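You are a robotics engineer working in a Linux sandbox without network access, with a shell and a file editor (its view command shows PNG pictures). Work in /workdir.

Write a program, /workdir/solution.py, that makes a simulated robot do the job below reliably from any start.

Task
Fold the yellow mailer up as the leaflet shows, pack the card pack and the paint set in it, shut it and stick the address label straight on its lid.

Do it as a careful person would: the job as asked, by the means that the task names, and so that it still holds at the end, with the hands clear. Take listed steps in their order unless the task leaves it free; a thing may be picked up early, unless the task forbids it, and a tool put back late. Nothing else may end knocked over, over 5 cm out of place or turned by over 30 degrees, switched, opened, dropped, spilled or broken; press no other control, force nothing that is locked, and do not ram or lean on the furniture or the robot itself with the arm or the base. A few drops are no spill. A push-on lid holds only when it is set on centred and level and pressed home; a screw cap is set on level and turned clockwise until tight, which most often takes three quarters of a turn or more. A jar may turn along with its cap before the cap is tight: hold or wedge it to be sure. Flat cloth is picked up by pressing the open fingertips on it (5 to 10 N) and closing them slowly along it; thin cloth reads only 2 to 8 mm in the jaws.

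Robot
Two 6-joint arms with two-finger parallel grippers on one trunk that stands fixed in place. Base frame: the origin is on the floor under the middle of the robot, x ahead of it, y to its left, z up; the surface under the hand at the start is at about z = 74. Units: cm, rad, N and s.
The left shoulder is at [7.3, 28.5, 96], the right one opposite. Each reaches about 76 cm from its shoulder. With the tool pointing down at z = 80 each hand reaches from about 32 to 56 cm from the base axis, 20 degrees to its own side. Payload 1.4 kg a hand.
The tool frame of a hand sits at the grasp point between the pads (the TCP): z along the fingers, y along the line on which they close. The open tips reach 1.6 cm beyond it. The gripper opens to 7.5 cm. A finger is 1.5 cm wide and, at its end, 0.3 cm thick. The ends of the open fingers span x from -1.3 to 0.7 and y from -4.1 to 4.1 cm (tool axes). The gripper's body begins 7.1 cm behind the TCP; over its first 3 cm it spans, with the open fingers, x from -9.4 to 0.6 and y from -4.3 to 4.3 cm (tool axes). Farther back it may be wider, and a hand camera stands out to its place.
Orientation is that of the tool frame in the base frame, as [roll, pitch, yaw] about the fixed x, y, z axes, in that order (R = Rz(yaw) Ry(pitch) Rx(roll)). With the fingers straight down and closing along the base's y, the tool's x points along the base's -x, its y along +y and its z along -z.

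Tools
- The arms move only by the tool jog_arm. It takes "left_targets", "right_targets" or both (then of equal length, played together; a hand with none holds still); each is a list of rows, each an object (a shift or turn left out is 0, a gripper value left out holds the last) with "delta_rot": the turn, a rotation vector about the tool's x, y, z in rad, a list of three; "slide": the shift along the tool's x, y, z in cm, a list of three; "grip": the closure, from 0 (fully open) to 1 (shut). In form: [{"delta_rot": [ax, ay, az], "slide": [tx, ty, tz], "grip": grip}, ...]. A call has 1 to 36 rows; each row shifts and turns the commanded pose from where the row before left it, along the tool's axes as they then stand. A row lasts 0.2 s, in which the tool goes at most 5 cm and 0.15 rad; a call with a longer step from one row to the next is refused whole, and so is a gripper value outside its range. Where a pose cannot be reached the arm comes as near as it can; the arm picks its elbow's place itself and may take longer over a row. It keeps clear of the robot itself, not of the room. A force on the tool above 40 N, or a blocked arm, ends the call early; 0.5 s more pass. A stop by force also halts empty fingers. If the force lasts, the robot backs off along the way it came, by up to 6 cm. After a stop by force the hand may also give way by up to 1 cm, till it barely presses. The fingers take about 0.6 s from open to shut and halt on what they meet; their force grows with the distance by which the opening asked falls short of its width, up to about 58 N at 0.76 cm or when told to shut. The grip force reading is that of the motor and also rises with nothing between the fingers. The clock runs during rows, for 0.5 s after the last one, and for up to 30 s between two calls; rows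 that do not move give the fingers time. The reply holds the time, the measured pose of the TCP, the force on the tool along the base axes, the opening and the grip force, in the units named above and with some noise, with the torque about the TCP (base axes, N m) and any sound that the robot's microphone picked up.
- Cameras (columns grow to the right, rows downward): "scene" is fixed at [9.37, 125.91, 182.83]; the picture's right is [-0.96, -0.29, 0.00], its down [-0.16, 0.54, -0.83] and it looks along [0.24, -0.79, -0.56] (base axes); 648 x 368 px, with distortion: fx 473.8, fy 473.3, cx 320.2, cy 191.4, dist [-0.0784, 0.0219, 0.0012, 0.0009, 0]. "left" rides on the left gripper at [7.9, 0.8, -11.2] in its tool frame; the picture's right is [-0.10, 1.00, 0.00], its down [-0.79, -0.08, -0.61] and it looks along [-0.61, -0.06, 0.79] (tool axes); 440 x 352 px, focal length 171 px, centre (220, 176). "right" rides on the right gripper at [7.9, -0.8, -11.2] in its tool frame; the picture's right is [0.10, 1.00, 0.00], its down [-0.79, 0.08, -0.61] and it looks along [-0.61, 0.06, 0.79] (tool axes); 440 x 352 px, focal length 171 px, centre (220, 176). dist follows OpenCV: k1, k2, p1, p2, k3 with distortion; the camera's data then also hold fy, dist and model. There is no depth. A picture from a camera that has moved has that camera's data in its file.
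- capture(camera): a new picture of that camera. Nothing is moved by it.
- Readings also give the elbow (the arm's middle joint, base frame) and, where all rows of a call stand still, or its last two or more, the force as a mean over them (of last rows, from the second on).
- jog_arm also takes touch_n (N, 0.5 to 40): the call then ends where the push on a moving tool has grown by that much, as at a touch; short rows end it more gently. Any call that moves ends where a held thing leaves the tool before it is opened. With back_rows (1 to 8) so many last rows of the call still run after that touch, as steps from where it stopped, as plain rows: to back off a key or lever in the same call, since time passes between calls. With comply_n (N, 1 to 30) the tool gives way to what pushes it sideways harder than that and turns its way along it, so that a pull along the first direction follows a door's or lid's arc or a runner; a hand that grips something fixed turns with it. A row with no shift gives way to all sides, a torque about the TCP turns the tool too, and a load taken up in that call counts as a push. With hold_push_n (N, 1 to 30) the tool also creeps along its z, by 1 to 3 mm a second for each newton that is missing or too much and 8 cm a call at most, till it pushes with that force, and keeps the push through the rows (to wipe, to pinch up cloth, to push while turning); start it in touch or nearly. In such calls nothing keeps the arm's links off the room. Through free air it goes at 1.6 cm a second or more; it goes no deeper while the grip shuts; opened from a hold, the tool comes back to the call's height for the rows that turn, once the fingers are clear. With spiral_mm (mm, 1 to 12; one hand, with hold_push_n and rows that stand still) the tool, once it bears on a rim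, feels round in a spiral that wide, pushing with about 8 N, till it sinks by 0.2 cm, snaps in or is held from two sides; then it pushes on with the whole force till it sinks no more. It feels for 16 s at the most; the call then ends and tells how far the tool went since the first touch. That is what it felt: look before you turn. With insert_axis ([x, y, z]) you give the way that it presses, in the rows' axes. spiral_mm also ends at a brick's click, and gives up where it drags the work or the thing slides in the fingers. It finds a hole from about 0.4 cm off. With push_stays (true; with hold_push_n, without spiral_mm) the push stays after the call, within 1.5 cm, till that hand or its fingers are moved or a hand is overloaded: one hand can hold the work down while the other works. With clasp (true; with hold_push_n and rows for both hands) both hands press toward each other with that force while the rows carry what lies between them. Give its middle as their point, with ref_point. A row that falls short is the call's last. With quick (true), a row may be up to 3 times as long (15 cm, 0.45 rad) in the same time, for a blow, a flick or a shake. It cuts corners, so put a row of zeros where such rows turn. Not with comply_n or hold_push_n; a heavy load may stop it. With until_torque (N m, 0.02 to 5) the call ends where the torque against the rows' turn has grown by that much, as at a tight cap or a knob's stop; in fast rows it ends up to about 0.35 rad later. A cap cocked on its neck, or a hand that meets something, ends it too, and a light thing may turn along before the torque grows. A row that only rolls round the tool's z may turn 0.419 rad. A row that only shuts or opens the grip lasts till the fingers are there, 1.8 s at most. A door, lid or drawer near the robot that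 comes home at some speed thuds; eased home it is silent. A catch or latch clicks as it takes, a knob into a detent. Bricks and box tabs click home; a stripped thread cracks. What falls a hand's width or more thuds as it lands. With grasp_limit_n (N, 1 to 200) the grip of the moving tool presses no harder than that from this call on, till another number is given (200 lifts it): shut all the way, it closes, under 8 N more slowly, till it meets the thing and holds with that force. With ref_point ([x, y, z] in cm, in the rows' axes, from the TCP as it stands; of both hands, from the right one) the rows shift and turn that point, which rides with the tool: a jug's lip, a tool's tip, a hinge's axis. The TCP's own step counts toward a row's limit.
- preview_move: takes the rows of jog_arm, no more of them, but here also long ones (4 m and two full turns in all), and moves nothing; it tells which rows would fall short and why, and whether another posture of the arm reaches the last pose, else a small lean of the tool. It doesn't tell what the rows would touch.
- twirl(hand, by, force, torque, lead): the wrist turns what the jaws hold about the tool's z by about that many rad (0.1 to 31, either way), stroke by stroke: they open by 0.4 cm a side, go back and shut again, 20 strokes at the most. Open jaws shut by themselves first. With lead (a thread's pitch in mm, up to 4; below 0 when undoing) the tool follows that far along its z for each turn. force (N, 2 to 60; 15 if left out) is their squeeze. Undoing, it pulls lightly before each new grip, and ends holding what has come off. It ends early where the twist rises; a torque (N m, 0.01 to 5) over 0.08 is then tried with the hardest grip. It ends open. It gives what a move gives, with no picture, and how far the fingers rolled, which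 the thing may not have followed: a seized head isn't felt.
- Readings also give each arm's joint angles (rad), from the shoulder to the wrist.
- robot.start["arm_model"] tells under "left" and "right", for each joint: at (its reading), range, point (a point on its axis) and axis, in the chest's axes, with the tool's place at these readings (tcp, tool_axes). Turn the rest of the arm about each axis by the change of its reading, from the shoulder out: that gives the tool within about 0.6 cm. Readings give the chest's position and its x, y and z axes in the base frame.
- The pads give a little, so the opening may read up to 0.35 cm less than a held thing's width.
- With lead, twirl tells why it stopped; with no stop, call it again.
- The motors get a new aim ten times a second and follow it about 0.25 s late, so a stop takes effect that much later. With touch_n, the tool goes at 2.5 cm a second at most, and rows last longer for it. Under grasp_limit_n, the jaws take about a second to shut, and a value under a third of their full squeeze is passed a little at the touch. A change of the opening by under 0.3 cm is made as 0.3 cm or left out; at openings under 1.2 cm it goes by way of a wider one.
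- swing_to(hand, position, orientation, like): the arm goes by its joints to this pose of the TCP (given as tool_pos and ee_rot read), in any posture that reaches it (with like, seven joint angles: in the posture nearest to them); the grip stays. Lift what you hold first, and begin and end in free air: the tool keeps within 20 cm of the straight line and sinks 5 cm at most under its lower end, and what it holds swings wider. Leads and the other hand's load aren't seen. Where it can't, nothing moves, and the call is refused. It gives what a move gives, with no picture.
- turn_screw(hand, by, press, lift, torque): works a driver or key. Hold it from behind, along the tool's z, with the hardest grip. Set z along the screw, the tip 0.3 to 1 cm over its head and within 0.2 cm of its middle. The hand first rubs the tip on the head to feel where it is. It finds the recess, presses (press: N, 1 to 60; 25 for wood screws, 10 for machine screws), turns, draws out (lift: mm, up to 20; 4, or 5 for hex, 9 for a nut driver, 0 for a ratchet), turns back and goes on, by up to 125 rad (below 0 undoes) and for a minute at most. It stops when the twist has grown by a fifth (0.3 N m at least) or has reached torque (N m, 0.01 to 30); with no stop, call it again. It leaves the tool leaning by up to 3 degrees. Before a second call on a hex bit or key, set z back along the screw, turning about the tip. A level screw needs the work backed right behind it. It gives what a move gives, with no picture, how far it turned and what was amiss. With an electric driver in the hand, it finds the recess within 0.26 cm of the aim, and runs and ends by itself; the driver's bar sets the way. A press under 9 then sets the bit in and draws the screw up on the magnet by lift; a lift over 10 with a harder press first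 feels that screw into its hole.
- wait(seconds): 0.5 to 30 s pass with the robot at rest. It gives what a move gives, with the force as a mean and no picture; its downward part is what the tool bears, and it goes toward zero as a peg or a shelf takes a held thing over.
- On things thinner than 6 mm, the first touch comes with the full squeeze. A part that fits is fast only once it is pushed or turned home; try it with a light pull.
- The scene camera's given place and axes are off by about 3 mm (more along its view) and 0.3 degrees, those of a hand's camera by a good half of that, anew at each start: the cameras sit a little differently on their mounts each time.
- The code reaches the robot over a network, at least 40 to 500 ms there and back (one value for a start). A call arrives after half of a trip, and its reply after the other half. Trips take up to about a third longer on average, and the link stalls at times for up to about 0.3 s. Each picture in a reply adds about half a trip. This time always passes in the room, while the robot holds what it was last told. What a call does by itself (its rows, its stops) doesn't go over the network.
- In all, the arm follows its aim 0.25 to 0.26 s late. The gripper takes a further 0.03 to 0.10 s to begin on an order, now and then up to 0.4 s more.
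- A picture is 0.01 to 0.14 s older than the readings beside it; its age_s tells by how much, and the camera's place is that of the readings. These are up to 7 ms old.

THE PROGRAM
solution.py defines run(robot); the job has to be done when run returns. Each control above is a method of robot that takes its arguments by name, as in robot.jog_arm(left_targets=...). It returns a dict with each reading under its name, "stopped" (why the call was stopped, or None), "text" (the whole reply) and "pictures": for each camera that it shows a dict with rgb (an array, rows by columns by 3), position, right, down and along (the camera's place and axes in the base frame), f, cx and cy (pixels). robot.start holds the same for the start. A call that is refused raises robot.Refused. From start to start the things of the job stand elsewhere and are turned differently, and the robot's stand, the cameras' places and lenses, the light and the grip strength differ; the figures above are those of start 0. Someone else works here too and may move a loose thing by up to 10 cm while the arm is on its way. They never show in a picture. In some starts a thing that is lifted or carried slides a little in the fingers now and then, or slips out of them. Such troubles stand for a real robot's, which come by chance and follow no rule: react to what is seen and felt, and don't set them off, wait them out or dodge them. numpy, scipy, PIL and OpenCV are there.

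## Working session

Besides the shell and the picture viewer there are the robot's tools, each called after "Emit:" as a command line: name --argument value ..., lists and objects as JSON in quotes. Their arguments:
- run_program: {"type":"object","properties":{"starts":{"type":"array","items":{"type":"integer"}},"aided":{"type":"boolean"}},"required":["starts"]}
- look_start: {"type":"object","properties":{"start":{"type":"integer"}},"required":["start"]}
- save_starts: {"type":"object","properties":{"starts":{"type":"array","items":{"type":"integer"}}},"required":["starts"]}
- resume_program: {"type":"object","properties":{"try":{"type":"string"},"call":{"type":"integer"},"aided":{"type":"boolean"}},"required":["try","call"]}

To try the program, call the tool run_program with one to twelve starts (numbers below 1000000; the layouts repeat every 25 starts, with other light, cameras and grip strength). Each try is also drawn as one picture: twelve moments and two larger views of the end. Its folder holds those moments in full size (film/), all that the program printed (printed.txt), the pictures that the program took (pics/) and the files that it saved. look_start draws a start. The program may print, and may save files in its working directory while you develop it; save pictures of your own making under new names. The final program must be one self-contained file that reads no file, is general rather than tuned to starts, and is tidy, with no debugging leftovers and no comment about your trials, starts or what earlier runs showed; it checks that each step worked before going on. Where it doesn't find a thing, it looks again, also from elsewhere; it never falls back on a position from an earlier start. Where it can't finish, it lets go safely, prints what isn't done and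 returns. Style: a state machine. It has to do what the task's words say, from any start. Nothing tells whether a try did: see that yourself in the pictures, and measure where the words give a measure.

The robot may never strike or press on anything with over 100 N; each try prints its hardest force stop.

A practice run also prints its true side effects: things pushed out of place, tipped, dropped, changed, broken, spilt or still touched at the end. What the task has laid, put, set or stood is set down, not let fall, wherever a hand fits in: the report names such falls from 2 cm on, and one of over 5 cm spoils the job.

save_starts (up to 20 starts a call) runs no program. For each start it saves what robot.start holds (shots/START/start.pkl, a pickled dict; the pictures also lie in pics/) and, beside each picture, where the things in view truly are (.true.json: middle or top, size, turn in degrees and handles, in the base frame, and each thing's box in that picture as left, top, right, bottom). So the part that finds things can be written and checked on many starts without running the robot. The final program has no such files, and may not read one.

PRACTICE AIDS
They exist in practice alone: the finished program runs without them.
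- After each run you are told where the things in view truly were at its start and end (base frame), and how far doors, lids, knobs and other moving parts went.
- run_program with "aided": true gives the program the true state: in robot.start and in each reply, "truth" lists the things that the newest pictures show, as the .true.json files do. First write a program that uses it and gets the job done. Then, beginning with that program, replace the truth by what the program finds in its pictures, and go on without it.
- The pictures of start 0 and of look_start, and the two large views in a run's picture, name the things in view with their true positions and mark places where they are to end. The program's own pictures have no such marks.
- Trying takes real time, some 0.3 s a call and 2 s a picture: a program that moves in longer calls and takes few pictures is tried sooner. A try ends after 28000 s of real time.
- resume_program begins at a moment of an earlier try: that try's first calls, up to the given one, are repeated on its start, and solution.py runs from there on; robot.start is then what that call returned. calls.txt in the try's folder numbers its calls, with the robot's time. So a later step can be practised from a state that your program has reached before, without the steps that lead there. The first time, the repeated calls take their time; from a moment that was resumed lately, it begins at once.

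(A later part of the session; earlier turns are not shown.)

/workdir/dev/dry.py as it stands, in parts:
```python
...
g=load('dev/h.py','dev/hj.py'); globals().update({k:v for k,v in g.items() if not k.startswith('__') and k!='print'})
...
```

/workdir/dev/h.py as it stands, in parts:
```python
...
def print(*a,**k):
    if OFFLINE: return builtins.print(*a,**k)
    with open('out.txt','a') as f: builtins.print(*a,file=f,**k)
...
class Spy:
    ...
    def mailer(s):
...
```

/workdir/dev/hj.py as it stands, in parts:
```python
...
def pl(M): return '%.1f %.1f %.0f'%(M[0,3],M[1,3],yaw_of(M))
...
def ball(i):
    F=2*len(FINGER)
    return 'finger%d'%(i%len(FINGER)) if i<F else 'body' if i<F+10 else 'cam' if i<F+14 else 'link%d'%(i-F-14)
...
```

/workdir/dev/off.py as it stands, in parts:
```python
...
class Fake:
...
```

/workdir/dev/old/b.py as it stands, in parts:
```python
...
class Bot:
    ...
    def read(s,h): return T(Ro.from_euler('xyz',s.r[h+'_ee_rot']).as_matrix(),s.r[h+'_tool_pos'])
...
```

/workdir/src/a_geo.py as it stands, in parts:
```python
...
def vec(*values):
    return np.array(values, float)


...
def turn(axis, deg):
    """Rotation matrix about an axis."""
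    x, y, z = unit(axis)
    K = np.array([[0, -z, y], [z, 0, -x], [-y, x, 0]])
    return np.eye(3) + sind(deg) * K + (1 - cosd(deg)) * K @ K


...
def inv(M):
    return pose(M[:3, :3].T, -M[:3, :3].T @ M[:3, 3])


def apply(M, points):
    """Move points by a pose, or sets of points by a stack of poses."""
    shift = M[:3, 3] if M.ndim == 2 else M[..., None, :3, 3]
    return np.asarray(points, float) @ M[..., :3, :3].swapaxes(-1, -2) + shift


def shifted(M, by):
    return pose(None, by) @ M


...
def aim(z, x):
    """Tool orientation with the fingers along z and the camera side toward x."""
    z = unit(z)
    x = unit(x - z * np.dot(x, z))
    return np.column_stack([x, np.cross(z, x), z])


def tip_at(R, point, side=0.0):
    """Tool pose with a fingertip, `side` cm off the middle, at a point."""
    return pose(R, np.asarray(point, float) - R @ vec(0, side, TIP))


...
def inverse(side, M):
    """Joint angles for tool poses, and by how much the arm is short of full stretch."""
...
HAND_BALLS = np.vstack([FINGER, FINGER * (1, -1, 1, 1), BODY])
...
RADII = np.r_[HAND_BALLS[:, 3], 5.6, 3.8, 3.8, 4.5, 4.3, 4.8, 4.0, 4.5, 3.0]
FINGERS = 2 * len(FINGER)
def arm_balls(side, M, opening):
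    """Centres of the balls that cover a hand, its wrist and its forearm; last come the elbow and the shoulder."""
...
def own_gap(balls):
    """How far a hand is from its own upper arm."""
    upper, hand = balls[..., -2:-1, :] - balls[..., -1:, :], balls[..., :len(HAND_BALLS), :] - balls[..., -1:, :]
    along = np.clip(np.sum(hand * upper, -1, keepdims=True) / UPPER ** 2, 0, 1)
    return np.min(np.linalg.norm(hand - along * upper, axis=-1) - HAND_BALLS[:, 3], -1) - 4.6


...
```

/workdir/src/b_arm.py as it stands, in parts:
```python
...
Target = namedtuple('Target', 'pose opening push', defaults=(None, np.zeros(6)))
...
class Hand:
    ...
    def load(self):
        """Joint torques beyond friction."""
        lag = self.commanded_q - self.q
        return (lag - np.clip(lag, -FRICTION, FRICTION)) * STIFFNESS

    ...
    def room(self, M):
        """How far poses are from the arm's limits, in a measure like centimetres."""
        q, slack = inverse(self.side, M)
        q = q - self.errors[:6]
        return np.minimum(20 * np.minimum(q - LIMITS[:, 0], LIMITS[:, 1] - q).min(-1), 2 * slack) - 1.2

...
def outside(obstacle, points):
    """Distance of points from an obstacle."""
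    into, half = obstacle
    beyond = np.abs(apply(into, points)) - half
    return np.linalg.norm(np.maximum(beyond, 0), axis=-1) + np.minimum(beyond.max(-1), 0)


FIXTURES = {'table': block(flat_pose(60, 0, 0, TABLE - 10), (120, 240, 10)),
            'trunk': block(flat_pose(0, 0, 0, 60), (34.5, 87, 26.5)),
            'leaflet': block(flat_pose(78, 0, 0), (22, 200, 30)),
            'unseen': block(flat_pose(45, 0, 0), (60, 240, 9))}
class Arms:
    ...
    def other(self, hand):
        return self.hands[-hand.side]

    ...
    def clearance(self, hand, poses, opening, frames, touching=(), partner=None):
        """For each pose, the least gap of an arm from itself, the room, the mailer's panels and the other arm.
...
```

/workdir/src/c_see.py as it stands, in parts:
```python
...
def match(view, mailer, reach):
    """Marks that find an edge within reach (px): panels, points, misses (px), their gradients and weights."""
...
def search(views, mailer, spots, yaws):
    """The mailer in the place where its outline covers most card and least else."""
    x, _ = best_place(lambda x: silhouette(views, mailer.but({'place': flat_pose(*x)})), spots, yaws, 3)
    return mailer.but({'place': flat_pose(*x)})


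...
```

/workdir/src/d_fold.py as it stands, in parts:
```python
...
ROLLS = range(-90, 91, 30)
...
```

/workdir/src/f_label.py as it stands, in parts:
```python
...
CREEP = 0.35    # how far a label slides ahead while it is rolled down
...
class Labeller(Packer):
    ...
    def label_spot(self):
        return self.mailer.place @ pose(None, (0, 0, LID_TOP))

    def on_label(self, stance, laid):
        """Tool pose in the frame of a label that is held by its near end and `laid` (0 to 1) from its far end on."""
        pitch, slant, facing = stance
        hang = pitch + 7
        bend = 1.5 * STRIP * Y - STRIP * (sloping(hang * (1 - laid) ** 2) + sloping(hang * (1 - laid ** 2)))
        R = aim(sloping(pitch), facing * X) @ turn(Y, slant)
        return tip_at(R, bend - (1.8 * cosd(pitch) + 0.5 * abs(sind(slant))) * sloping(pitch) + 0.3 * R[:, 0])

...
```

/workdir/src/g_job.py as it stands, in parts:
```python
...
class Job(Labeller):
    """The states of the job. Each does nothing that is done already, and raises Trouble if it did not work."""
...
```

```bash
cd /workdir; grep "Could not\|INJECTED" runs/080_*/out.txt | cut -c6-150; echo; grep -A14 "take the label" runs/080_*/out.txt | grep NOTICE | cut -c6-140 | grep -v "True true.*off -\?0\.[0-9]* -\?0\.[0-9]* " ; echo; for f in runs/080_*/out.txt; do echo $(echo $f | cut -c6-17) $(grep "NOTICE.*label" $f | tail -1 | sed 's/.*in box frame//'); done; ls runs/080_start137; tail -5 runs/080_start137/out.txt | cut -c1-200
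```

```text
080_start132/out.txt:Could not roll the first side wall over: INJECTED.
080_start133/out.txt:INJECTED high pinch
080_start133/out.txt:Could not stick the label on: the label has stayed on its feeder.
080_start133/out.txt:Could not stick the label on: the label is not where it was.
080_start134/out.txt:Could not crease the right inner wall: a pose was out of reach.
080_start135/out.txt:Could not make room to crease: a flap does not come off the table.
080_start135/out.txt:Could not crease the left back ear: stopped in row 2 (right hand): the held thing left the tool; the commanded pose is now t
080_start136/out.txt:INJECTED high pinch
080_start136/out.txt:Could not stick the label on: the label has stayed on its feeder.
080_start136/out.txt:Could not stick the label on: the label is not where it was.
080_start137/out.txt:Could not roll the first side wall over: INJECTED.
080_start138/out.txt:Could not make room to crease: stopped in row 1 (right hand): the force on the tool passed its limit at 40 N (the readings a
080_start139/out.txt:Could not stick the label on: no room to take the label.
080_start139/out.txt:INJECTED high pinch
080_start139/out.txt:Could not stick the label on: the label has stayed on its feeder.
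080_start141/out.txt:Could not roll the first side wall over: INJECTED.

080_start132/out.txt- NOTICE #736 label False true 51.5 18.8 -102 z88.2 off None in box frame -29.29 -0.27 4.6°
080_start133/out.txt- NOTICE #670 label False true 35.1 36.9 -78 z88.7 off -7.32 28.96 0.5° dz-7.2 in box frame -30.73 -6.07 13.9°
080_start134/out.txt- NOTICE #698 label False true 48.8 29.2 -75 z88.5 off 42.39 -18.84 84.2° dz-7.0 in box frame -31.19 1.25 21.8°
080_start135/out.txt- NOTICE #746 label False true 43.2 24.0 -92 z88.7 off None in box frame -30.35 1.59 -2.7°
080_start136/out.txt- NOTICE #667 label False true 43.3 26.5 -77 z89.4 off None in box frame -24.39 -1.12 15.5°
080_start137/out.txt- NOTICE #754 label False true 39.3 34.1 -75 z89.3 off -7.21 31.24 -9.1° dz-7.8 in box frame -34.41 -6.07 15.9°
080_start138/out.txt- NOTICE #646 label False true 39.1 24.2 -111 z89.6 off 65.37 41.80 -49.8° dz-8.1 in box frame -31.46 -2.93 -14.5°
080_start139/out.txt- NOTICE #648 label False true 50.0 18.3 -72 z81.5 off -0.09 0.37 0.0° dz0.0 in box frame -28.35 7.08 17.8°
080_start139/out.txt- NOTICE #650 label False true 50.0 18.3 -72 z81.5 off 0.48 -1.12 8.5° dz0.0 in box frame -28.36 7.06 17.9°
080_start139/out.txt- NOTICE #678 label False true 51.4 19.0 -72 z87.9 off None in box frame -28.99 8.45 17.7°
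080_start140/out.txt- NOTICE #668 label False true 30.3 34.7 -67 z89.2 off 23.86 27.49 53.0° dz-7.7 in box frame -33.11 -17.36 31.0°
080_start141/out.txt- NOTICE #690 label False true 42.9 21.7 -118 z88.8 off 59.11 49.96 -52.4° dz-7.3 in box frame -29.40 0.43 -27.5°
080_start142/out.txt- NOTICE #684 label False true 42.4 43.2 -96 z89.0 off -12.86 24.89 13.8° dz-7.5 in box frame -35.41 -3.89 1.5°
080_start143/out.txt- NOTICE #617 label False true 43.9 21.2 -91 z88.8 off 5.88 18.06 82.5° dz-7.3 in box frame -21.80 -3.84 8.6°

080_start132 -0.59 0.86 1.7°
080_start133 -30.73 -6.07 13.9°
080_start134 -0.23 0.28 0.6°
080_start135 -0.19 -0.40 -0.5°
080_start136 -0.48 -0.24 -0.9°
080_start137 -34.41 -6.07 15.9°
080_start138 -31.46 -2.93 -14.5°
080_start139 -0.50 0.02 0.5°
080_start140 -0.22 0.17 0.2°
080_start141 -0.30 0.20 0.5°
080_start142 -35.41 -3.89 1.5°
080_start143 -0.61 0.03 0.5°
cal_0023.pkl
cal_0055.pkl
ck_0.pkl
ck_118.pkl
ck_132.pkl
ck_161.pkl
ck_192.pkl
ck_222.pkl
ck_252.pkl
ck_268.pkl
ck_282.pkl
ck_298.pkl
ck_320.pkl
ck_396.pkl
ck_423.pkl
ck_451.pkl
ck_5.pkl
ck_506.pkl
ck_528.pkl
ck_55.pkl
ck_560.pkl
ck_581.pkl
ck_619.pkl
ck_643.pkl
ck_667.pkl
ck_685.pkl
ck_701.pkl
ck_716.pkl
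ck_741.pkl
ck_770.pkl
look_0058.pkl
look_0069.pkl
look_0072.pkl
look_0083.pkl
look_0089.pkl
look_0100.pkl
look_0106.pkl
look_0118.pkl
look_0121.pkl
look_0132.pkl
look_0135.pkl
look_0147.pkl
look_0150.pkl
look_0161.pkl
look_0164.pkl
look_0175.pkl
look_0178.pkl
look_0192.pkl
look_0195.pkl
look_0207.pkl
look_0211.pkl
look_0222.pkl
look_0226.pkl
look_0236.pkl
look_0239.pkl
look_0252.pkl
look_0256.pkl
look_0268.pkl
look_0272.pkl
look_0277.pkl
look_0282.pkl
look_0285.pkl
look_0290.pkl
look_0293.pkl
look_0298.pkl
look_0303.pkl
look_0308.pkl
look_0320.pkl
look_0325.pkl
look_0335.pkl
look_0349.pkl
look_0352.pkl
look_0365.pkl
look_0368.pkl
look_0381.pkl
look_0384.pkl
look_0400.pkl
look_0421.pkl
look_0423.pkl
look_0426.pkl
look_0436.pkl
look_0455.pkl
look_0506.pkl
look_0514.pkl
look_0528.pkl
look_0532.pkl
look_0537.pkl
look_0542.pkl
look_0544.pkl
look_0547.pkl
look_0552.pkl
look_0555.pkl
look_0560.pkl
look_0565.pkl
look_0570.pkl
look_0581.pkl
look_0584.pkl
look_0619.pkl
look_0625.pkl
look_0636.pkl
look_0643.pkl
look_0646.pkl
look_0657.pkl
look_0664.pkl
look_0670.pkl
look_0675.pkl
look_0683.pkl
look_0685.pkl
look_0688.pkl
look_0693.pkl
look_0701.pkl
look_0704.pkl
look_0716.pkl
look_0720.pkl
look_0741.pkl
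look_0744.pkl
look_0757.pkl
look_0770.pkl
out.txt
pics
printed.txt
solution.py
thing_0023_c.pkl
thing_0023_l.pkl
thing_0023_p.pkl
thing_0055_c.pkl
thing_0055_l.pkl
thing_0055_p.pkl
thing_0619_c.pkl
thing_0622_c.pkl
thing_0625_c.pkl
thing_0646_p.pkl
thing_0664_p.pkl
thing_0667_p.pkl
thing_0744_l.pkl
thing_0754_l.pkl
#767 1467s l [-0.8 -2.5 7.7] m[-0.15 3.97 -3.68] 1.0° F [-0 -1 -0] o2.20 a pose was out of reach
#768 1470s r [1.3 1.6 13.5] m[-0.01 -0.22 -0.95] 0.8° F [-0 -0 -1] o0.00 
 LOOK #770 1470s cpu0.1 fit 0.69 off 0.00 -0.00 -0.3° |  | ERR  
== CK 770 press the label down t=1470 Lfe=90 Li=92 Lr=87 li=91 Lo=90 Lw=89 ba=91 tu=88 Lbe=90 Rw=91 Rbe=90 fr=89 Ro=90 Rr=89 Ri=90 Rfe=90
 > press the label on right yaw -90 tilt 11 cost 1.8 k0 reach:1.2 j4:4.0
```

```bash
cd /workdir; sed -n '/CK 741/,$p' runs/080_start137/out.txt | cut -c1-190; cat runs/080_start137/printed.txt | tail -5; ls -la --time-style=full-iso runs/080_start137/out.txt runs/080_start*/film.png | awk '{print $7,$9}'; ls runs/080_start137/pics | sort -n | tail -4
```

```text
== CK 741 stick the label on t=1417 Lfe=90 Li=92 Lr=87 li=91 Lo=90 Lw=89 ba=91 tu=88 Lbe=90 Rw=91 Rbe=90 fr=89 Ro=90 Rr=89 Ri=90 Rfe=90
 > take the label left (62, 0, -1) cost 1.7 k4 Rw/finger9:5.5 trunk/link8:6.5
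#742 1422s l [-32.9 -12.7 12.7] m[-0.02 0.18 0.07] 0.2° F [-0 0 0] o6.54 
 LOOK #744 1422s cpu0.1 fit 0.63 off -0.04 -0.16 -0.7° |  | ERR  
 NOTICE #744 label True true 36.4 33.5 -75 z81.5 off 0.13 -0.11 0.4° dz0.0 in box frame -33.88 -8.69 15.5°
#745 1425s l [-33 -11.8 9.8] m[0.08 0.01 -0.21] 0.3° F [1 -1 1] o6.54 
#746 1426s l [-33.1 -11.8 9.7] m[0.01 0.02 -0.27] 0.3° F [1 0 -1] o6.54 
#747 1427s l [-33.1 -11.7 10.1] m[-0.01 0.14 0.05] 0.4° F [-0 -0 -1] o6.54 
#748 1428s l [-33 -11.8 10 ] m[0.09 -0.01 -0.01] 0.3° F [-1 0 -2] o6.54 
#749 1432s l [-33.3 -12.2 8.1] m[0 -1.24 -0.14] 2.3° F [5 -6 9] o0.91 
 tab 8.57 0.12 #750 jaws 0.00>0.04 grip 52 Fz 8  
#752 1438s l [-34.5 -7.3 13.9] m[-0.08 -0.1 0.04] 0.4° F [0 -2 -1] o0.04 
#753 1440s l [-34.4 -7.4 17.9] m[0.05 -0.14 0.02] 0.2° F [1 -1 -2] o0.04 
 NOTICE #754 label False true 39.3 34.1 -75 z89.3 off -7.21 31.24 -9.1° dz-7.8 in box frame -34.41 -6.07 15.9°
#755 1443s l [-0.3 2.1 15.4] m[0.01 0.12 -0.21] 0.3° F [-3 -3 -0] o0.04 
 LOOK #757 1443s cpu0.2 fit 0.74 off -0.08 -0.02 0.3° |  | ERR  
#758 1446s l [-0.7 1.5 13.1] m[-0.03 0.07 -0.55] 0.5° F [3 2 -0] o0.04 
#759 1447s l [-0.7 1.4 13.2] m[-0.1 -0.02 -0.43] 0.6° F [0 1 -2] o0.04 
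#760 1448s l [-0.5 1.5 13.8] m[0.16 0.12 0.17] 0.7° F [1 2 1] o0.04 
#761 1450s l [-0.5 1.5 13.8] m[0.09 0.08 0.15] 0.5° F [2 1 -0] o0.04 
#762 1455s l [-0.6 -2.4 7.7] m[0.03 0.03 0.64] 1.1° F [0 0 1] o0.04 
 > pin the label right yaw -150 tilt 30 cost 1.4 k1 other:1.9 Ro/finger12:2.1
#763 1461s r [0.2 0.9 11.1] m[0.19 -0.1 -0.26] 0.5° F [0 2 -1] o0.00 
#764 1462s r [-0.1 1.1 7.3] m[-0.1 0.12 0.18] 0.7° F [-1 1 0] o0.00 
#765 1464s r [-0.2 1.1 6.9] m[-0.17 0.13 0.46] 0.3° F [-1 -2 19] o0.00 lag9.2/0.24 
#766 1466s l [-0.8 -2.5 7.7] m[-0.16 -0.03 0.31] 1.0° F [-2 -0 -0] o2.17 a pose was out of reach
#767 1467s l [-0.8 -2.5 7.7] m[-0.15 3.97 -3.68] 1.0° F [-0 -1 -0] o2.20 a pose was out of reach
#768 1470s r [1.3 1.6 13.5] m[-0.01 -0.22 -0.95] 0.8° F [-0 -0 -1] o0.00 
 LOOK #770 1470s cpu0.1 fit 0.69 off 0.00 -0.00 -0.3° |  | ERR  
== CK 770 press the label down t=1470 Lfe=90 Li=92 Lr=87 li=91 Lo=90 Lw=89 ba=91 tu=88 Lbe=90 Rw=91 Rbe=90 fr=89 Ro=90 Rr=89 Ri=90 Rfe=90
 > press the label on right yaw -90 tilt 11 cost 1.8 k0 reach:1.2 j4:4.0
00:00:00.000000000 runs/080_start132/film.png
00:00:00.000000000 runs/080_start133/film.png
00:00:00.000000000 runs/080_start134/film.png
00:00:00.000000000 runs/080_start135/film.png
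00:00:00.000000000 runs/080_start136/film.png
06:20:37.130136728 runs/080_start137/out.txt
00:00:00.000000000 runs/080_start138/film.png
00:00:00.000000000 runs/080_start139/film.png
00:00:00.000000000 runs/080_start140/film.png
00:00:00.000000000 runs/080_start141/film.png
00:00:00.000000000 runs/080_start142/film.png
00:00:00.000000000 runs/080_start143/film.png
828_left.json
828_left.png
829_right.json
829_right.png
```

```bash
cd /workdir; grep -A3 "pin the label" runs/07[679]_*/out.txt runs/080_*/out.txt >/dev/null; for f in runs/07[79]_*/out.txt runs/080_*/out.txt; do awk '/pin the label/{on=1;n=0} on&&/^#[0-9]* [0-9]*s l/{n++; if(n==2){print substr(FILENAME,6,12), substr($0,1,130); on=0}}' $f; done | awk '{$2="";$3="";print}' | cut -c1-120
```

```text
077_start100   l [-0.6 -6 10.8] m[-0.32 0.13 -0.65] 0.7° F [0 0 -2] o2.18
077_start101   l [-0.5 -6.2 9.6] m[-0.22 0.17 -1.92] 0.7° F [-0 1 -1] o2.24 a pose was out of reach
077_start102   l [-0.8 -6.3 10 ] m[-0.52 0.29 -1.45] 1.3° F [0 0 -2] o2.18 a pose was out of reach
077_start103   l [0.3 -6.5 11.9] m[0.05 0.05 0.25] 0.4° F [0 -0 -1] o2.21
077_start104   l [0.3 -6.3 11.9] m[0.06 0.24 0.19] 0.5° F [1 0 -2] o2.16
077_start105   l [-0.4 -6.2 11 ] m[-0.05 0.14 -0.51] 0.4° F [0 -0 -1] o2.16
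077_start106   l [-0.5 -6.1 10.8] m[-0.16 0.02 -0.64] 0.6° F [0 -1 -2] o2.22
077_start107   l [-0.5 -6.5 10.8] m[-0.16 0.15 -0.64] 0.4° F [-0 1 -1] o2.25
077_start96/   l [-0.4 -6.2 11.3] m[-0.15 -0.1 -0.16] 0.3° F [0 -0 -1] o2.20
077_start97/   l [-0.4 -6.5 11 ] m[-0.12 -0.14 -0.47] 0.4° F [-0 0 -1] o2.20
077_start98/   l [-0.3 -6.6 11.2] m[-0.02 0.05 -0.32] 0.4° F [1 0 -1] o2.18
077_start99/   l [-0.3 -6.5 11.3] m[0.02 0.12 -0.2 ] 0.4° F [-0 1 -0] o2.21
079_start120   l [-0.4 -6.2 10.7] m[-0.08 0.24 -0.79] 0.4° F [0 1 -1] o2.25 a pose was out of reach
079_start121   l [-0.3 -6.7 11.4] m[-0.03 -0 -0.12] 0.4° F [-0 1 -2] o2.23
079_start122   l [-0.5 -6.6 11.3] m[-0.25 0.15 -0.2 ] 0.2° F [-0 -1 -1] o2.23
079_start123   l [-0.6 -6.9 11 ] m[-0.26 0.1 -0.44] 0.7° F [-0 -0 -3] o2.18
079_start124   l [-0.3 -6.8 11 ] m[0.03 0.21 -0.51] 0.9° F [0 -0 -1] o2.24
079_start125   l [-0.5 -6.4 10.9] m[-0.17 0.06 -0.57] 0.6° F [-2 -1 -2] o2.21
079_start125   l [-0.6 -6.5 9.5] m[-0.34 -0.03 -1.91] 0.8° F [-0 0 -2] o2.24 |box 0.2 -0.3 -0.1 -0° t0 a pose was out of
079_start126   l [-0.5 -6.6 10 ] m[-0.16 0.08 -1.53] 0.5° F [-0 0 -1] o2.13 a pose was out of reach
079_start127   l [-0.4 -6.8 10.2] m[-0.11 -0.05 -1.32] 0.5° F [-0 0 -1] o2.22 a pose was out of reach
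079_start128   l [-0.5 -6.5 11.1] m[-0.25 -0.15 -0.5 ] 0.5° F [-1 1 -1] o2.21
079_start129   l [0.3 -7.2 11.8] m[-0 0.03 0.12] 0.3° F [0 1 -2] o2.17
079_start130   l [-0.4 -6.7 11.1] m[-0.1 0 -0.45] 0.3° F [-1 -0 -1] o2.20
079_start131   l [-0.2 -6.2 11.2] m[0.09 0.23 -0.25] 0.4° F [2 1 -1] o2.24
080_start132   l [-0.5 -6.1 10.9] m[-0.31 0.17 -0.62] 0.9° F [1 1 -2] o2.21
080_start133   l [-0.4 -6 11.1] m[-0.07 0.06 -0.23] 0.3° F [-0 0 -1] o2.18
080_start134   l [-0.5 -6.6 11.2] m[-0.05 -0.17 -0.33] 0.7° F [-0 0 0] o2.18
080_start135   l [-0.6 -6.7 11 ] m[-0.17 0.09 -0.46] 0.5° F [1 0 -1] o2.20
080_start136   l [-0.8 -6.5 10.8] m[-0.31 -0.21 -0.57] 0.8° F [-1 -1 -1] o2.24
080_start137   l [-0.8 -2.5 7.7] m[-0.15 3.97 -3.68] 1.0° F [-0 -1 -0] o2.20 a pose was out of reach
080_start138   l [-0.5 -6.2 11 ] m[-0.2 0.02 -0.35] 0.4° F [0 1 -1] o2.24
080_start139   l [-0.7 -6.9 10.8] m[-0.41 0.19 -0.65] 1.1° F [-3 -0 0] o2.17
080_start140   l [-0.7 -6.1 11.3] m[-0.17 0.02 -0.31] 0.5° F [1 1 -0] o2.24 a pose was out of reach
080_start141   l [-0.4 -6.4 10.9] m[-0.25 0.03 -0.56] 0.7° F [0 -0 -2] o2.21
080_start142   l [0.4 -6.6 11.9] m[-0.06 0.08 0.2 ] 0.4° F [-1 0 -1] o2.23 Lr=83
080_start143   l [-0.5 -6.5 11.3] m[-0.16 0.08 -0.17] 0.5° F [0 0 -2] o2.15
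```

```bash
cd /workdir; grep -n -A45 "^FINGER\b\|^FINGER =" src/a_geo.py | cut -c1-150 | head -60; cat > dev/tpin.py <<'E'
from dry import *
import glob,re
job=Job(Spy(Fake(g,0)))
rows=[]
for run in sorted(glob.glob('/workdir/runs/07[79]_start*')+glob.glob('/workdir/runs/080_start*')):
    L=open(run+'/out.txt').read().split('\n')
    for i in [i for i,l in enumerate(L) if '> pin the label' in l]:
        seg=L[i+1:i+14]; j=next(k for k,l in enumerate(seg) if 'LOOK' in l); seg=seg[:j+1]
        n=int(re.search(r'LOOK #(\d+)',seg[-1]).group(1)); d=pickle.load(open(run+'/look_%04d.pkl'%n,'rb'))
        num=lambda l,k:np.array(re.findall(r'\[([^\]]*)\]',l)[k].split(),float)
        r=[l for l in seg if re.match(r'#\d+ \d+s r',l)][-2]; l=[l for l in seg if re.match(r'#\d+ \d+s l',l)][-1]
        B=d['prior'][0]
        ML=d['cams'][0]@inv(job.hands[1].mount); MR=d['cams'][1]@inv(job.hands[-1].mount); MR=tip_at(MR[:3,:3],apply(B,num(r,0)))
        a,b=arm_balls(1,ML,2.2),arm_balls(-1,MR,0); G=cdist(a,b)-RADII[:,None]-RADII; p,q=np.unravel_index(G.argmin(),G.shape)
        G2=G.copy(); G2[:FINGERS]=99; G2[:,:FINGERS]=99; p2,q2=np.unravel_index(G2.argmin(),G.shape)
        ql,_=inverse(1,ML)
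        print(run[-8:],'OUT' if 'out of' in l else '   ',num(l,1),'gap %.1f %s/%s  %.1f %s/%s'%(G.min(),ball(p),ball(q),G2.min(),ball(p2),ball(q2)),'room %.1f own %.1f trunk %.1f'%(job.hands[1].room(ML),own_gap(a),(outside(FIXTURES['trunk'],a)-RADII).min()),L[i][23:40],re.findall(r'label left (\([^)]*\))','\n'.join(L[:i]))[-1])
E
cd dev; python3 tpin.py
```

```text
208:FINGER = np.array([[0, .2, .3, .45], [-1, .2, 0, .4], [0, .4, -1.5, .6], [-2, .4, -1.6, .5],
209-                   [0, .6, -3.2, .7], [-3, .6, -3.2, .7], [-1.5, .7, -3.5, .7],
210-                   [-.3, .9, -5.2, 1], [-3, .9, -5.3, 1], [-5.6, .9, -5.3, 1],
211-                   [-.5, 1.1, -7, 1.1], [-4.4, 1.1, -7, 1.1], [-8.3, 1.1, -7, 1.1]])
212-BODY = np.array([[x, y, -8.8, 1.8] for x in (-1.1, -4.4, -7.7) for y in (-2.6, 0, 2.6)]
213-                + [[-4.4, 0, -12.5, 3.5], [7.9, 1, -11.5, 2], [7.9, -1, -11.5, 2],
214-                   [4.8, 0, -12, 1.3], [2, 0, -12, 1.3]])
215-
216-
217-HAND_BALLS = np.vstack([FINGER, FINGER * (1, -1, 1, 1), BODY])
218-JAW_TRAVEL = np.repeat([Y / 2, -Y / 2, 0 * Y], (len(FINGER), len(FINGER), len(BODY)), axis=0)
219-RADII = np.r_[HAND_BALLS[:, 3], 5.6, 3.8, 3.8, 4.5, 4.3, 4.8, 4.0, 4.5, 3.0]
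220-FINGERS = 2 * len(FINGER)
221-
222-
223-def arm_balls(side, M, opening):
224-    """Centres of the balls that cover a hand, its wrist and its forearm; last come the elbow and the shoulder."""
225-    _, places, axes = chain(side, inverse(side, M)[0])
226-    shoulder, elbow, pitch, wrist = np.moveaxis(places[..., 1:5, :], -2, 0)
227-    up, back = side * axes[..., 4, :], (elbow - pitch) / np.linalg.norm(FORE)
228-    links = [wrist + 3 * up, wrist - 2.5 * up, pitch - 3 * side * axes[..., 3, :], pitch,
229-             (pitch + wrist) / 2 + 4 * up, pitch + 6 * back, pitch + 12 * back, elbow, shoulder]
230-    hand = apply(M, HAND_BALLS[:, :3] + np.multiply.outer(opening, JAW_TRAVEL))
231-    return np.concatenate([hand, np.stack(links, -2)], -2)
232-
233-
234-def own_gap(balls):
235-    """How far a hand is from its own upper arm."""
236-    upper, hand = balls[..., -2:-1, :] - balls[..., -1:, :], balls[..., :len(HAND_BALLS), :] - balls[..., -1:, :]
237-    along = np.clip(np.sum(hand * upper, -1, keepdims=True) / UPPER ** 2, 0, 1)
238-    return np.min(np.linalg.norm(hand - along * upper, axis=-1) - HAND_BALLS[:, 3], -1) - 4.6
239-
240-
241-# ---------------------------------------------------------------- the mailer
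242-# Its frame: origin on the table under the middle of the base, X to the right,
243-# Y toward the lid. Flaps that come in pairs are keyed (name, +1 or -1 along X).
244-
245-CARD = 0.3
246-
247-
248-def mirrored(half):
249-    return half + [(-x, y) for x, y in half[::-1]]
250-
251-
252-def mailer_panels():
253-    """name: (parent, middle of the crease, direction away from it, outline)."""
start100     [-0.32  0.13 -0.65] gap 4.0 link4/link6  4.0 link4/link6 room 16.3 own 20.1 trunk 6.5 yaw -149 tilt 11  (54, 0, -1)
start101 OUT [-0.22  0.17 -1.92] gap 5.8 link4/link7  5.8 link4/link7 room 16.0 own 20.0 trunk 6.5 yaw -149 tilt 11  (46, 0, -1)
start102 OUT [-0.52  0.29 -1.45] gap 5.9 link3/link7  5.9 link3/link7 room 11.4 own 17.8 trunk 5.3 yaw -149 tilt 11  (38, 0, -1)
start103     [0.05 0.05 0.25] gap 6.1 finger0/body  9.8 body/body room 4.3 own 20.8 trunk 6.5 yaw -31 tilt 11 c (46, 20, 1)
start104     [0.06 0.24 0.19] gap 6.5 finger0/cam  10.0 cam/cam room 1.6 own 20.5 trunk 6.5 yaw -65 tilt 27 c (46, 20, 1)
start105     [-0.05  0.14 -0.51] gap 4.9 link4/link7  4.9 link4/link7 room 16.0 own 20.8 trunk 6.5 yaw -149 tilt 11  (46, 0, -1)
start106     [-0.16  0.02 -0.64] gap 4.2 link4/link6  4.2 link4/link6 room 17.4 own 20.2 trunk 6.5 yaw -180 tilt 27  (54, 0, -1)
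start107     [-0.16  0.15 -0.64] gap 6.8 link4/link7  6.8 link4/link7 room 13.2 own 20.7 trunk 6.0 yaw -149 tilt 11  (38, 0, -1)
_start96     [-0.15 -0.1  -0.16] gap 5.3 finger7/cam  5.8 body/cam room 14.0 own 16.1 trunk 6.5 yaw -149 tilt 11  (54, 0, -1)
_start97     [-0.12 -0.14 -0.47] gap 6.4 finger7/cam  7.0 body/cam room 17.9 own 22.5 trunk 6.5 yaw -149 tilt 11  (46, 0, -1)
_start98     [-0.02  0.05 -0.32] gap 6.3 link4/link7  6.3 link4/link7 room 12.1 own 18.2 trunk 5.9 yaw -149 tilt 11  (38, 0, -1)
_start99     [ 0.02  0.12 -0.2 ] gap 7.0 finger4/cam  8.3 body/cam room 13.5 own 17.0 trunk 5.2 yaw -149 tilt 11  (38, 0, -1)
start120 OUT [-0.08  0.24 -0.79] gap 4.6 link0/link6  4.6 link0/link6 room 18.6 own 21.5 trunk 6.5 yaw -43 tilt 39 c (54, 0, -1)
start121     [-0.03 -0.   -0.12] gap 6.4 finger4/cam  7.5 body/cam room 12.4 own 15.0 trunk 6.5 yaw -149 tilt 11  (46, 0, -1)
start122     [-0.25  0.15 -0.2 ] gap 6.4 finger4/cam  6.6 link4/link7 room 16.2 own 19.4 trunk 6.5 yaw -149 tilt 11  (46, 0, -1)
start123     [-0.26  0.1  -0.44] gap 7.4 finger2/cam  7.9 link4/link7 room 12.1 own 19.1 trunk 5.4 yaw -149 tilt 11  (38, 0, -1)
start124     [ 0.03  0.21 -0.51] gap 6.8 link4/link6  6.8 link4/link6 room 13.8 own 19.8 trunk 6.5 yaw -0 tilt 27 co (38, 0, -1)
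start125     [-0.17  0.06 -0.57] gap 5.0 link4/link6  5.0 link4/link6 room 18.2 own 20.8 trunk 6.5 yaw -149 tilt 11  (54, 0, -1)
start125 OUT [-0.34 -0.03 -1.91] gap 4.8 link4/link7  4.8 link4/link7 room 19.1 own 21.3 trunk 6.5 yaw -8 tilt 30 co (54, 0, -1)
start126 OUT [-0.16  0.08 -1.53] gap 5.7 link4/link7  5.7 link4/link7 room 16.3 own 20.1 trunk 6.5 yaw -149 tilt 11  (46, 0, -1)
start127 OUT [-0.11 -0.05 -1.32] gap 5.6 link4/link7  5.6 link4/link7 room 15.4 own 20.1 trunk 6.5 yaw -149 tilt 11  (46, 0, -1)
start128     [-0.25 -0.15 -0.5 ] gap 4.8 link4/link6  4.8 link4/link6 room 11.4 own 16.6 trunk 6.5 yaw -150 tilt 30  (62, 20, -1)
start129     [-0.    0.03  0.12] gap 6.0 finger0/cam  9.4 body/cam room 1.5 own 18.8 trunk 5.0 yaw -61 tilt 11 c (38, 20, 1)
start130     [-0.1   0.   -0.45] gap 6.8 finger7/cam  7.4 body/cam room 16.4 own 20.5 trunk 6.5 yaw -149 tilt 11  (46, 0, -1)
start131     [ 0.09  0.23 -0.25] gap 5.1 link4/link6  5.1 link4/link6 room 18.5 own 19.6 trunk 6.5 yaw -149 tilt 11  (54, 0, -1)
start132     [-0.31  0.17 -0.62] gap 6.3 finger7/cam  6.9 body/cam room 18.6 own 23.6 trunk 6.5 yaw -149 tilt 11  (46, 0, -1)
start133     [-0.07  0.06 -0.23] gap 7.1 link0/link6  7.1 link0/link6 room 18.5 own 16.3 trunk 6.5 yaw -44 tilt 41 c (62, 0, -1)
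start134     [-0.05 -0.17 -0.33] gap 6.6 finger7/cam  7.3 body/cam room 17.6 own 20.7 trunk 6.5 yaw -149 tilt 11  (46, 0, -1)
start135     [-0.17  0.09 -0.46] gap 6.2 link4/link7  6.2 link4/link7 room 15.5 own 19.9 trunk 6.5 yaw -149 tilt 11  (46, 0, -1)
start136     [-0.31 -0.21 -0.57] gap 6.7 link0/link6  6.7 link0/link6 room 19.1 own 19.5 trunk 6.5 yaw -150 tilt 30  (62, 0, -1)
start137 OUT [-0.15  3.97 -3.68] gap 2.8 finger0/finger0  3.3 link0/link6 room 19.0 own 22.3 trunk 6.5 yaw -150 tilt 30  (62, 0, -1)
start138     [-0.2   0.02 -0.35] gap 3.7 link4/link7  3.7 link4/link7 room 15.0 own 19.6 trunk 6.5 yaw -153 tilt 20  (62, 0, -1)
start139     [-0.41  0.19 -0.65] gap 6.5 link4/link7  6.5 link4/link7 room 12.4 own 19.8 trunk 5.3 yaw -0 tilt 11 co (38, 0, -1)
start140 OUT [-0.17  0.02 -0.31] gap 4.2 link4/link7  4.2 link4/link7 room 9.9 own 15.9 trunk 6.5 yaw -150 tilt 30  (62, 20, -1)
start141     [-0.25  0.03 -0.56] gap 6.2 link4/link7  6.2 link4/link7 room 15.6 own 20.2 trunk 6.5 yaw -149 tilt 11  (46, 0, -1)
start142     [-0.06  0.08  0.2 ] gap 6.9 finger0/cam  10.1 cam/cam room 3.4 own 15.2 trunk 6.5 yaw -65 tilt 27 c (46, 20, 1)
start143     [-0.16  0.08 -0.17] gap 6.3 finger7/cam  7.1 body/cam room 18.0 own 20.9 trunk 6.5 yaw -149 tilt 11  (46, 0, -1)
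```

```bash
cd /workdir; grep -n "^FORE\|^UPPER\|FORE,\|UPPER," src/a_geo.py | head; cat > dev/tpin.py <<'E'
from dry import *
import glob,re
job=Job(Spy(Fake(g,0)))
rows=[]
def seg_d(P,a,b):
    t=np.clip((P-a)@(b-a)/((b-a)@(b-a)),0,1); return np.linalg.norm(P-a-t[:,None]*(b-a),axis=1),t
for run in sorted(glob.glob('/workdir/runs/07[79]_start*')+glob.glob('/workdir/runs/080_start*')):
    L=open(run+'/out.txt').read().split('\n')
    for i in [i for i,l in enumerate(L) if '> pin the label' in l]:
        seg=L[i+1:i+14]; j=next(k for k,l in enumerate(seg) if 'LOOK' in l); seg=seg[:j+1]
        n=int(re.search(r'LOOK #(\d+)',seg[-1]).group(1)); d=pickle.load(open(run+'/look_%04d.pkl'%n,'rb'))
        num=lambda l,k:np.array(re.findall(r'\[([^\]]*)\]',l)[k].split(),float)
        r=[l for l in seg if re.match(r'#\d+ \d+s r',l)][-2]; l=[l for l in seg if re.match(r'#\d+ \d+s l',l)][-1]
        B=d['prior'][0]
        ML=d['cams'][0]@inv(job.hands[1].mount); MR=d['cams'][1]@inv(job.hands[-1].mount); MR=tip_at(MR[:3,:3],apply(B,num(r,0)))
        a,b=arm_balls(1,ML,2.2),arm_balls(-1,MR,0); n0=len(HAND_BALLS)
        df,tf=seg_d(a[n0:],b[n0+3],b[-2]); du,tu=seg_d(a[n0:],b[-2],b[-1]); df-=RADII[n0:]; du-=RADII[n0:]
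        rows.append((min(df.min(),du.min()),'%s %s %5.1f fore %.1f link%d t%.2f upper %.1f link%d t%.2f box %s wristL %s elbowR %s'%(run[-8:],'OUT' if 'out of' in l else '   ',num(l,1)[2],df.min(),df.argmin(),tf[df.argmin()],du.min(),du.argmin(),tu[du.argmin()],pl(B),a[n0+4].round(),b[-2].round())))
for r in sorted(rows)[:26]: print(r[1])
E
cd dev; python3 tpin.py
```

```text
145:UPPER, FORE, WRIST = 26.4, vec(24.5, 0, 6), 7.4
_start98      -0.3 fore 10.3 link4 t0.84 upper 6.2 link4 t0.41 box 41.8 -9.4 -84 wristL [ 22. -18. 101.] elbowR [ 25. -23. 115.]
start140 OUT  -0.3 fore 6.6 link4 t0.72 upper 8.7 link4 t0.00 box 43.3 -0.5 -98 wristL [ 31. -12. 103.] elbowR [ 29. -22. 110.]
start102 OUT  -1.4 fore 10.1 link4 t0.86 upper 6.7 link4 t0.38 box 42.5 -7.6 -80 wristL [ 24. -18.  99.] elbowR [ 27. -22. 113.]
start100      -0.7 fore 6.9 link4 t0.68 upper 9.1 link4 t0.13 box 43.0 -7.2 -91 wristL [ 27. -13. 104.] elbowR [ 26. -23. 114.]
start139      -0.7 fore 10.1 link4 t0.80 upper 7.1 link4 t0.39 box 43.1 -10.1 -89 wristL [ 22. -17. 101.] elbowR [ 24. -21. 115.]
start137 OUT  -3.7 fore 7.2 link0 t0.55 upper 11.3 link4 t0.00 box 44.6 -0.4 -91 wristL [ 35.  -6. 102.] elbowR [ 30. -20. 107.]
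start123      -0.4 fore 11.7 link4 t0.82 upper 7.5 link4 t0.45 box 41.2 -9.4 -88 wristL [ 21. -17. 101.] elbowR [ 25. -24. 116.]
start128      -0.5 fore 7.6 link4 t0.70 upper 9.7 link4 t0.07 box 42.2 -0.6 -102 wristL [ 28. -11. 102.] elbowR [ 28. -22. 112.]
start138      -0.3 fore 7.6 link4 t0.86 upper 7.7 link4 t0.13 box 38.7 -7.3 -96 wristL [ 25. -12. 106.] elbowR [ 27. -23. 113.]
start120 OUT  -0.8 fore 8.0 link4 t0.63 upper 11.2 link4 t0.00 box 46.8 -4.3 -91 wristL [ 31. -10. 104.] elbowR [ 28. -23. 112.]
start105      -0.5 fore 8.1 link4 t0.77 upper 8.9 link4 t0.14 box 44.4 -6.1 -89 wristL [ 27. -12. 103.] elbowR [ 27. -22. 113.]
start106      -0.6 fore 8.1 link4 t0.55 upper 12.2 link4 t0.10 box 43.9 -4.2 -89 wristL [ 28. -11. 104.] elbowR [ 25. -24. 115.]
start125      -0.6 fore 8.2 link4 t0.65 upper 10.5 link4 t0.15 box 42.6 -6.9 -96 wristL [ 26. -12. 105.] elbowR [ 25. -23. 115.]
start131      -0.2 fore 8.4 link4 t0.65 upper 10.9 link4 t0.12 box 41.2 -3.1 -92 wristL [ 25.  -9. 105.] elbowR [ 25. -21. 115.]
start127 OUT  -1.3 fore 9.1 link4 t0.78 upper 8.5 link4 t0.25 box 42.9 -6.7 -88 wristL [ 25. -14. 102.] elbowR [ 26. -22. 114.]
start125 OUT  -1.9 fore 8.7 link4 t0.84 upper 9.0 link4 t0.11 box 42.7 -6.7 -96 wristL [ 26. -11. 103.] elbowR [ 28. -22. 112.]
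start107      -0.6 fore 10.5 link4 t0.81 upper 8.7 link4 t0.32 box 43.9 -8.6 -90 wristL [ 24. -15. 101.] elbowR [ 26. -23. 114.]
start101 OUT  -1.9 fore 8.8 link4 t0.75 upper 10.3 link4 t0.00 box 44.6 0.8 -87 wristL [ 27.  -6. 102.] elbowR [ 28. -18. 110.]
start126 OUT  -1.5 fore 8.9 link4 t0.77 upper 10.2 link4 t0.00 box 44.8 0.3 -88 wristL [ 26.  -6. 102.] elbowR [ 28. -19. 110.]
start141      -0.6 fore 9.3 link4 t0.75 upper 9.0 link4 t0.27 box 42.3 -7.6 -90 wristL [ 24. -14. 103.] elbowR [ 25. -23. 115.]
start135      -0.5 fore 9.5 link4 t0.77 upper 9.0 link4 t0.26 box 41.9 -6.3 -89 wristL [ 24. -13. 103.] elbowR [ 25. -22. 114.]
start122      -0.2 fore 9.6 link4 t0.73 upper 11.1 link4 t0.04 box 43.2 -0.0 -89 wristL [ 25.  -6. 103.] elbowR [ 27. -19. 112.]
start124      -0.5 fore 9.7 link4 t0.70 upper 11.7 link4 t0.02 box 45.8 2.1 -87 wristL [ 26.  -5. 101.] elbowR [ 26. -18. 111.]
start136      -0.6 fore 10.0 link0 t0.67 upper 12.1 link0 t0.00 box 43.3 2.2 -93 wristL [ 30.  -3. 106.] elbowR [ 29. -20. 108.]
start133      -0.2 fore 10.7 link0 t0.62 upper 13.3 link0 t0.00 box 40.1 6.1 -92 wristL [ 27.   0. 106.] elbowR [ 28. -17. 109.]
_start97      -0.5 fore 11.0 link0 t0.62 upper 13.0 link4 t0.09 box 45.2 -4.5 -98 wristL [ 27.  -7. 103.] elbowR [ 27. -22. 113.]
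```

```bash
cd /workdir; grep -n -A14 "^def checkpoint" dev/h.py | cut -c1-220; cat > dev/tpin2.py <<'E'
from dry import *
import glob,re
g['QUIET']=True
for run,ck in (('080_start137',770),('079_start126',None),('079_start127',None),('080_start140',None),('079_start120',None),('077_start102',None),('080_start142',None)):
    L=open('/workdir/runs/'+run+'/out.txt').read()
    n=int(re.findall(r'CK (\d+) press the label',L)[0]); job,_=g['restore'](Fake(g,0),run,n)
    hand,stance=(job.label_hold[:2] if getattr(job,'label_hold',None) else (job.label_way.hand,job.label_way.settings)); helper=job.other(hand)
    M=job.label_spot()@shifted(job.on_label(stance,1),-CREEP*Y+.3*Z); hand.target=Target(M,0); back=-4*job.mailer.place[:3,1]
    partner=arm_balls(hand.side,np.array([M,shifted(M,back),shifted(M,back+4*Z)]),np.array([2.2]*3)); n0=len(HAND_BALLS)
    out=[]
    for x,y,inward,ahead,roll in product((0,2,4),(3,1),(0.2,.5,.8,1.1),(-.3,0,.3,.6),ROLLS):
        R=aim(vec(inward*helper.side,ahead,-1),turn(Z,roll)@-Y); P=job.label_spot()@tip_at(R,(-x*helper.side,y,.1)); PP=np.array([shifted(P,5*Z),P])
        room=helper.room(PP).min()
        if room<0: continue
        room=min(room,job.clearance(helper,PP,0,job.mailer.frames,['lid','tuck','front','back'],partner[0]).min())
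        if room<0: continue
        b=arm_balls(helper.side,P,0)[n0:]; gap=min((cdist(b,p[n0:])-RADII[n0:,None]-RADII[n0:]).min() for p in partner)
        cost=np.hypot(ahead,inward-.3)+.1*(x-y+3); out.append((min(room,1.6+.2*room,2.8)-cost,gap,room,(x,y,inward,ahead,roll)))
    print(run,stance,len(out))
    for w in (0,.2,.4,1.):
        o=max(out,key=lambda o:o[0]-w*max(9-o[1],0)); print('  w',w,'score %.1f gap %.1f room %.1f'%o[:3],o[3])
E
cd dev; python3 tpin2.py
```

```text
65:def checkpoint(job,tag=''):
66-    if OFFLINE: return
67-    _register(); sp=job.robot; keep=job.views; job.robot=None; job.views=job.views[-2:]
68-    pickle.dump((job,sp.truth,tag),open('ck_%d.pkl'%sp.n,'wb')); job.robot=sp; job.views=keep
69-    print('== CK %d %s t=%.0f'%(sp.n,tag,sp.time),show_angles(sp.angles()))
70-def restore(robot,run,n):
71-    _register(); job,tr,tag=pickle.load(open('/workdir/runs/%s/ck_%d.pkl'%(run,n),'rb')); job.robot=Spy(robot,n); job.robot.truth={**tr,**job.robot.truth}; return job,tag
72-def next_variant():
73-    "successive runs take successive entries of dev/queue"
74-    q=open('/workdir/dev/queue').read().split(); open('/workdir/dev/queue','w').write(' '.join(q[1:])); print('VARIANT',q[0]); return q[0]
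75-
76-_wait=Arms.wait
77-def _lw(self,seconds):
78-    _wait(self,seconds); r=self.robot.last
79-    if not OFFLINE and (r['stopped'] or 'measured' in r['text'] or 'back' in r['text'].split('truth')[0]): print(' WAITSTOP #%d'%self.robot.n,r['stopped'],'|',' '.join(l for l in r['text'].split('\n') if not l.startsw
080_start137 (62, 0, -1) 94
  w 0 score 1.2 gap 3.3 room 2.3 (0, 3, 1.1, -0.3, 60)
  w 0.2 score 0.9 gap 6.3 room 1.6 (4, 3, 0.5, -0.3, -90)
  w 0.4 score 0.9 gap 6.3 room 1.6 (4, 3, 0.5, -0.3, -90)
  w 1.0 score 0.5 gap 6.9 room 1.8 (4, 3, 1.1, -0.3, 0)
079_start126 (46, 0, -1) 187
  w 0 score 2.2 gap 5.1 room 3.4 (0, 3, 0.2, 0, -60)
  w 0.2 score 1.7 gap 7.8 room 2.6 (2, 3, 0.5, 0, -60)
  w 0.4 score 1.7 gap 7.8 room 2.6 (2, 3, 0.5, 0, -60)
  w 1.0 score 1.2 gap 8.8 room 1.8 (4, 3, 0.5, 0, -60)
079_start127 (46, 0, -1) 259
  w 0 score 2.2 gap 5.1 room 3.4 (0, 3, 0.2, 0, -60)
  w 0.2 score 2.2 gap 5.1 room 3.4 (0, 3, 0.2, 0, -60)
  w 0.4 score 1.7 gap 7.4 room 2.6 (2, 3, 0.5, 0, -60)
  w 1.0 score 1.2 gap 8.3 room 1.8 (4, 3, 0.5, 0, -60)
080_start140 (62, 20, -1) 30
  w 0 score 0.8 gap 3.1 room 1.6 (4, 3, 0.5, -0.3, -60)
  w 0.2 score 0.8 gap 3.1 room 1.6 (4, 3, 0.5, -0.3, -60)
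  w 0.4 score 0.8 gap 3.1 room 1.6 (4, 3, 0.5, -0.3, -60)
  w 1.0 score 0.8 gap 3.1 room 1.6 (4, 3, 0.5, -0.3, -60)
079_start120 (54, 0, -1) 135
  w 0 score 1.5 gap 3.6 room 2.6 (4, 3, 0.5, 0, 60)
  w 0.2 score 1.5 gap 4.2 room 3.0 (2, 3, 0.8, 0, 60)
  w 0.4 score 1.1 gap 6.1 room 2.0 (4, 3, 0.8, 0, 30)
  w 1.0 score 0.7 gap 7.0 room 1.9 (4, 3, 1.1, 0, 30)
077_start102 (38, 0, -1) 277
  w 0 score 2.3 gap 4.4 room 3.9 (0, 3, 0.2, 0, -60)
  w 0.2 score 2.3 gap 5.7 room 3.8 (0, 3, 0.2, 0, -90)
  w 0.4 score 2.1 gap 6.4 room 4.0 (2, 3, 0.2, 0, -90)
  w 1.0 score 0.9 gap 8.0 room 1.7 (4, 1, 0.5, 0, -90)
080_start142 (46, 20, 1) 393
  w 0 score 2.1 gap 14.0 room 3.7 (0, 3, 0.5, 0, 30)
  w 0.2 score 2.1 gap 14.0 room 3.7 (0, 3, 0.5, 0, 30)
  w 0.4 score 2.1 gap 14.0 room 3.7 (0, 3, 0.5, 0, 30)
  w 1.0 score 2.1 gap 14.0 room 3.7 (0, 3, 0.5, 0, 30)
```

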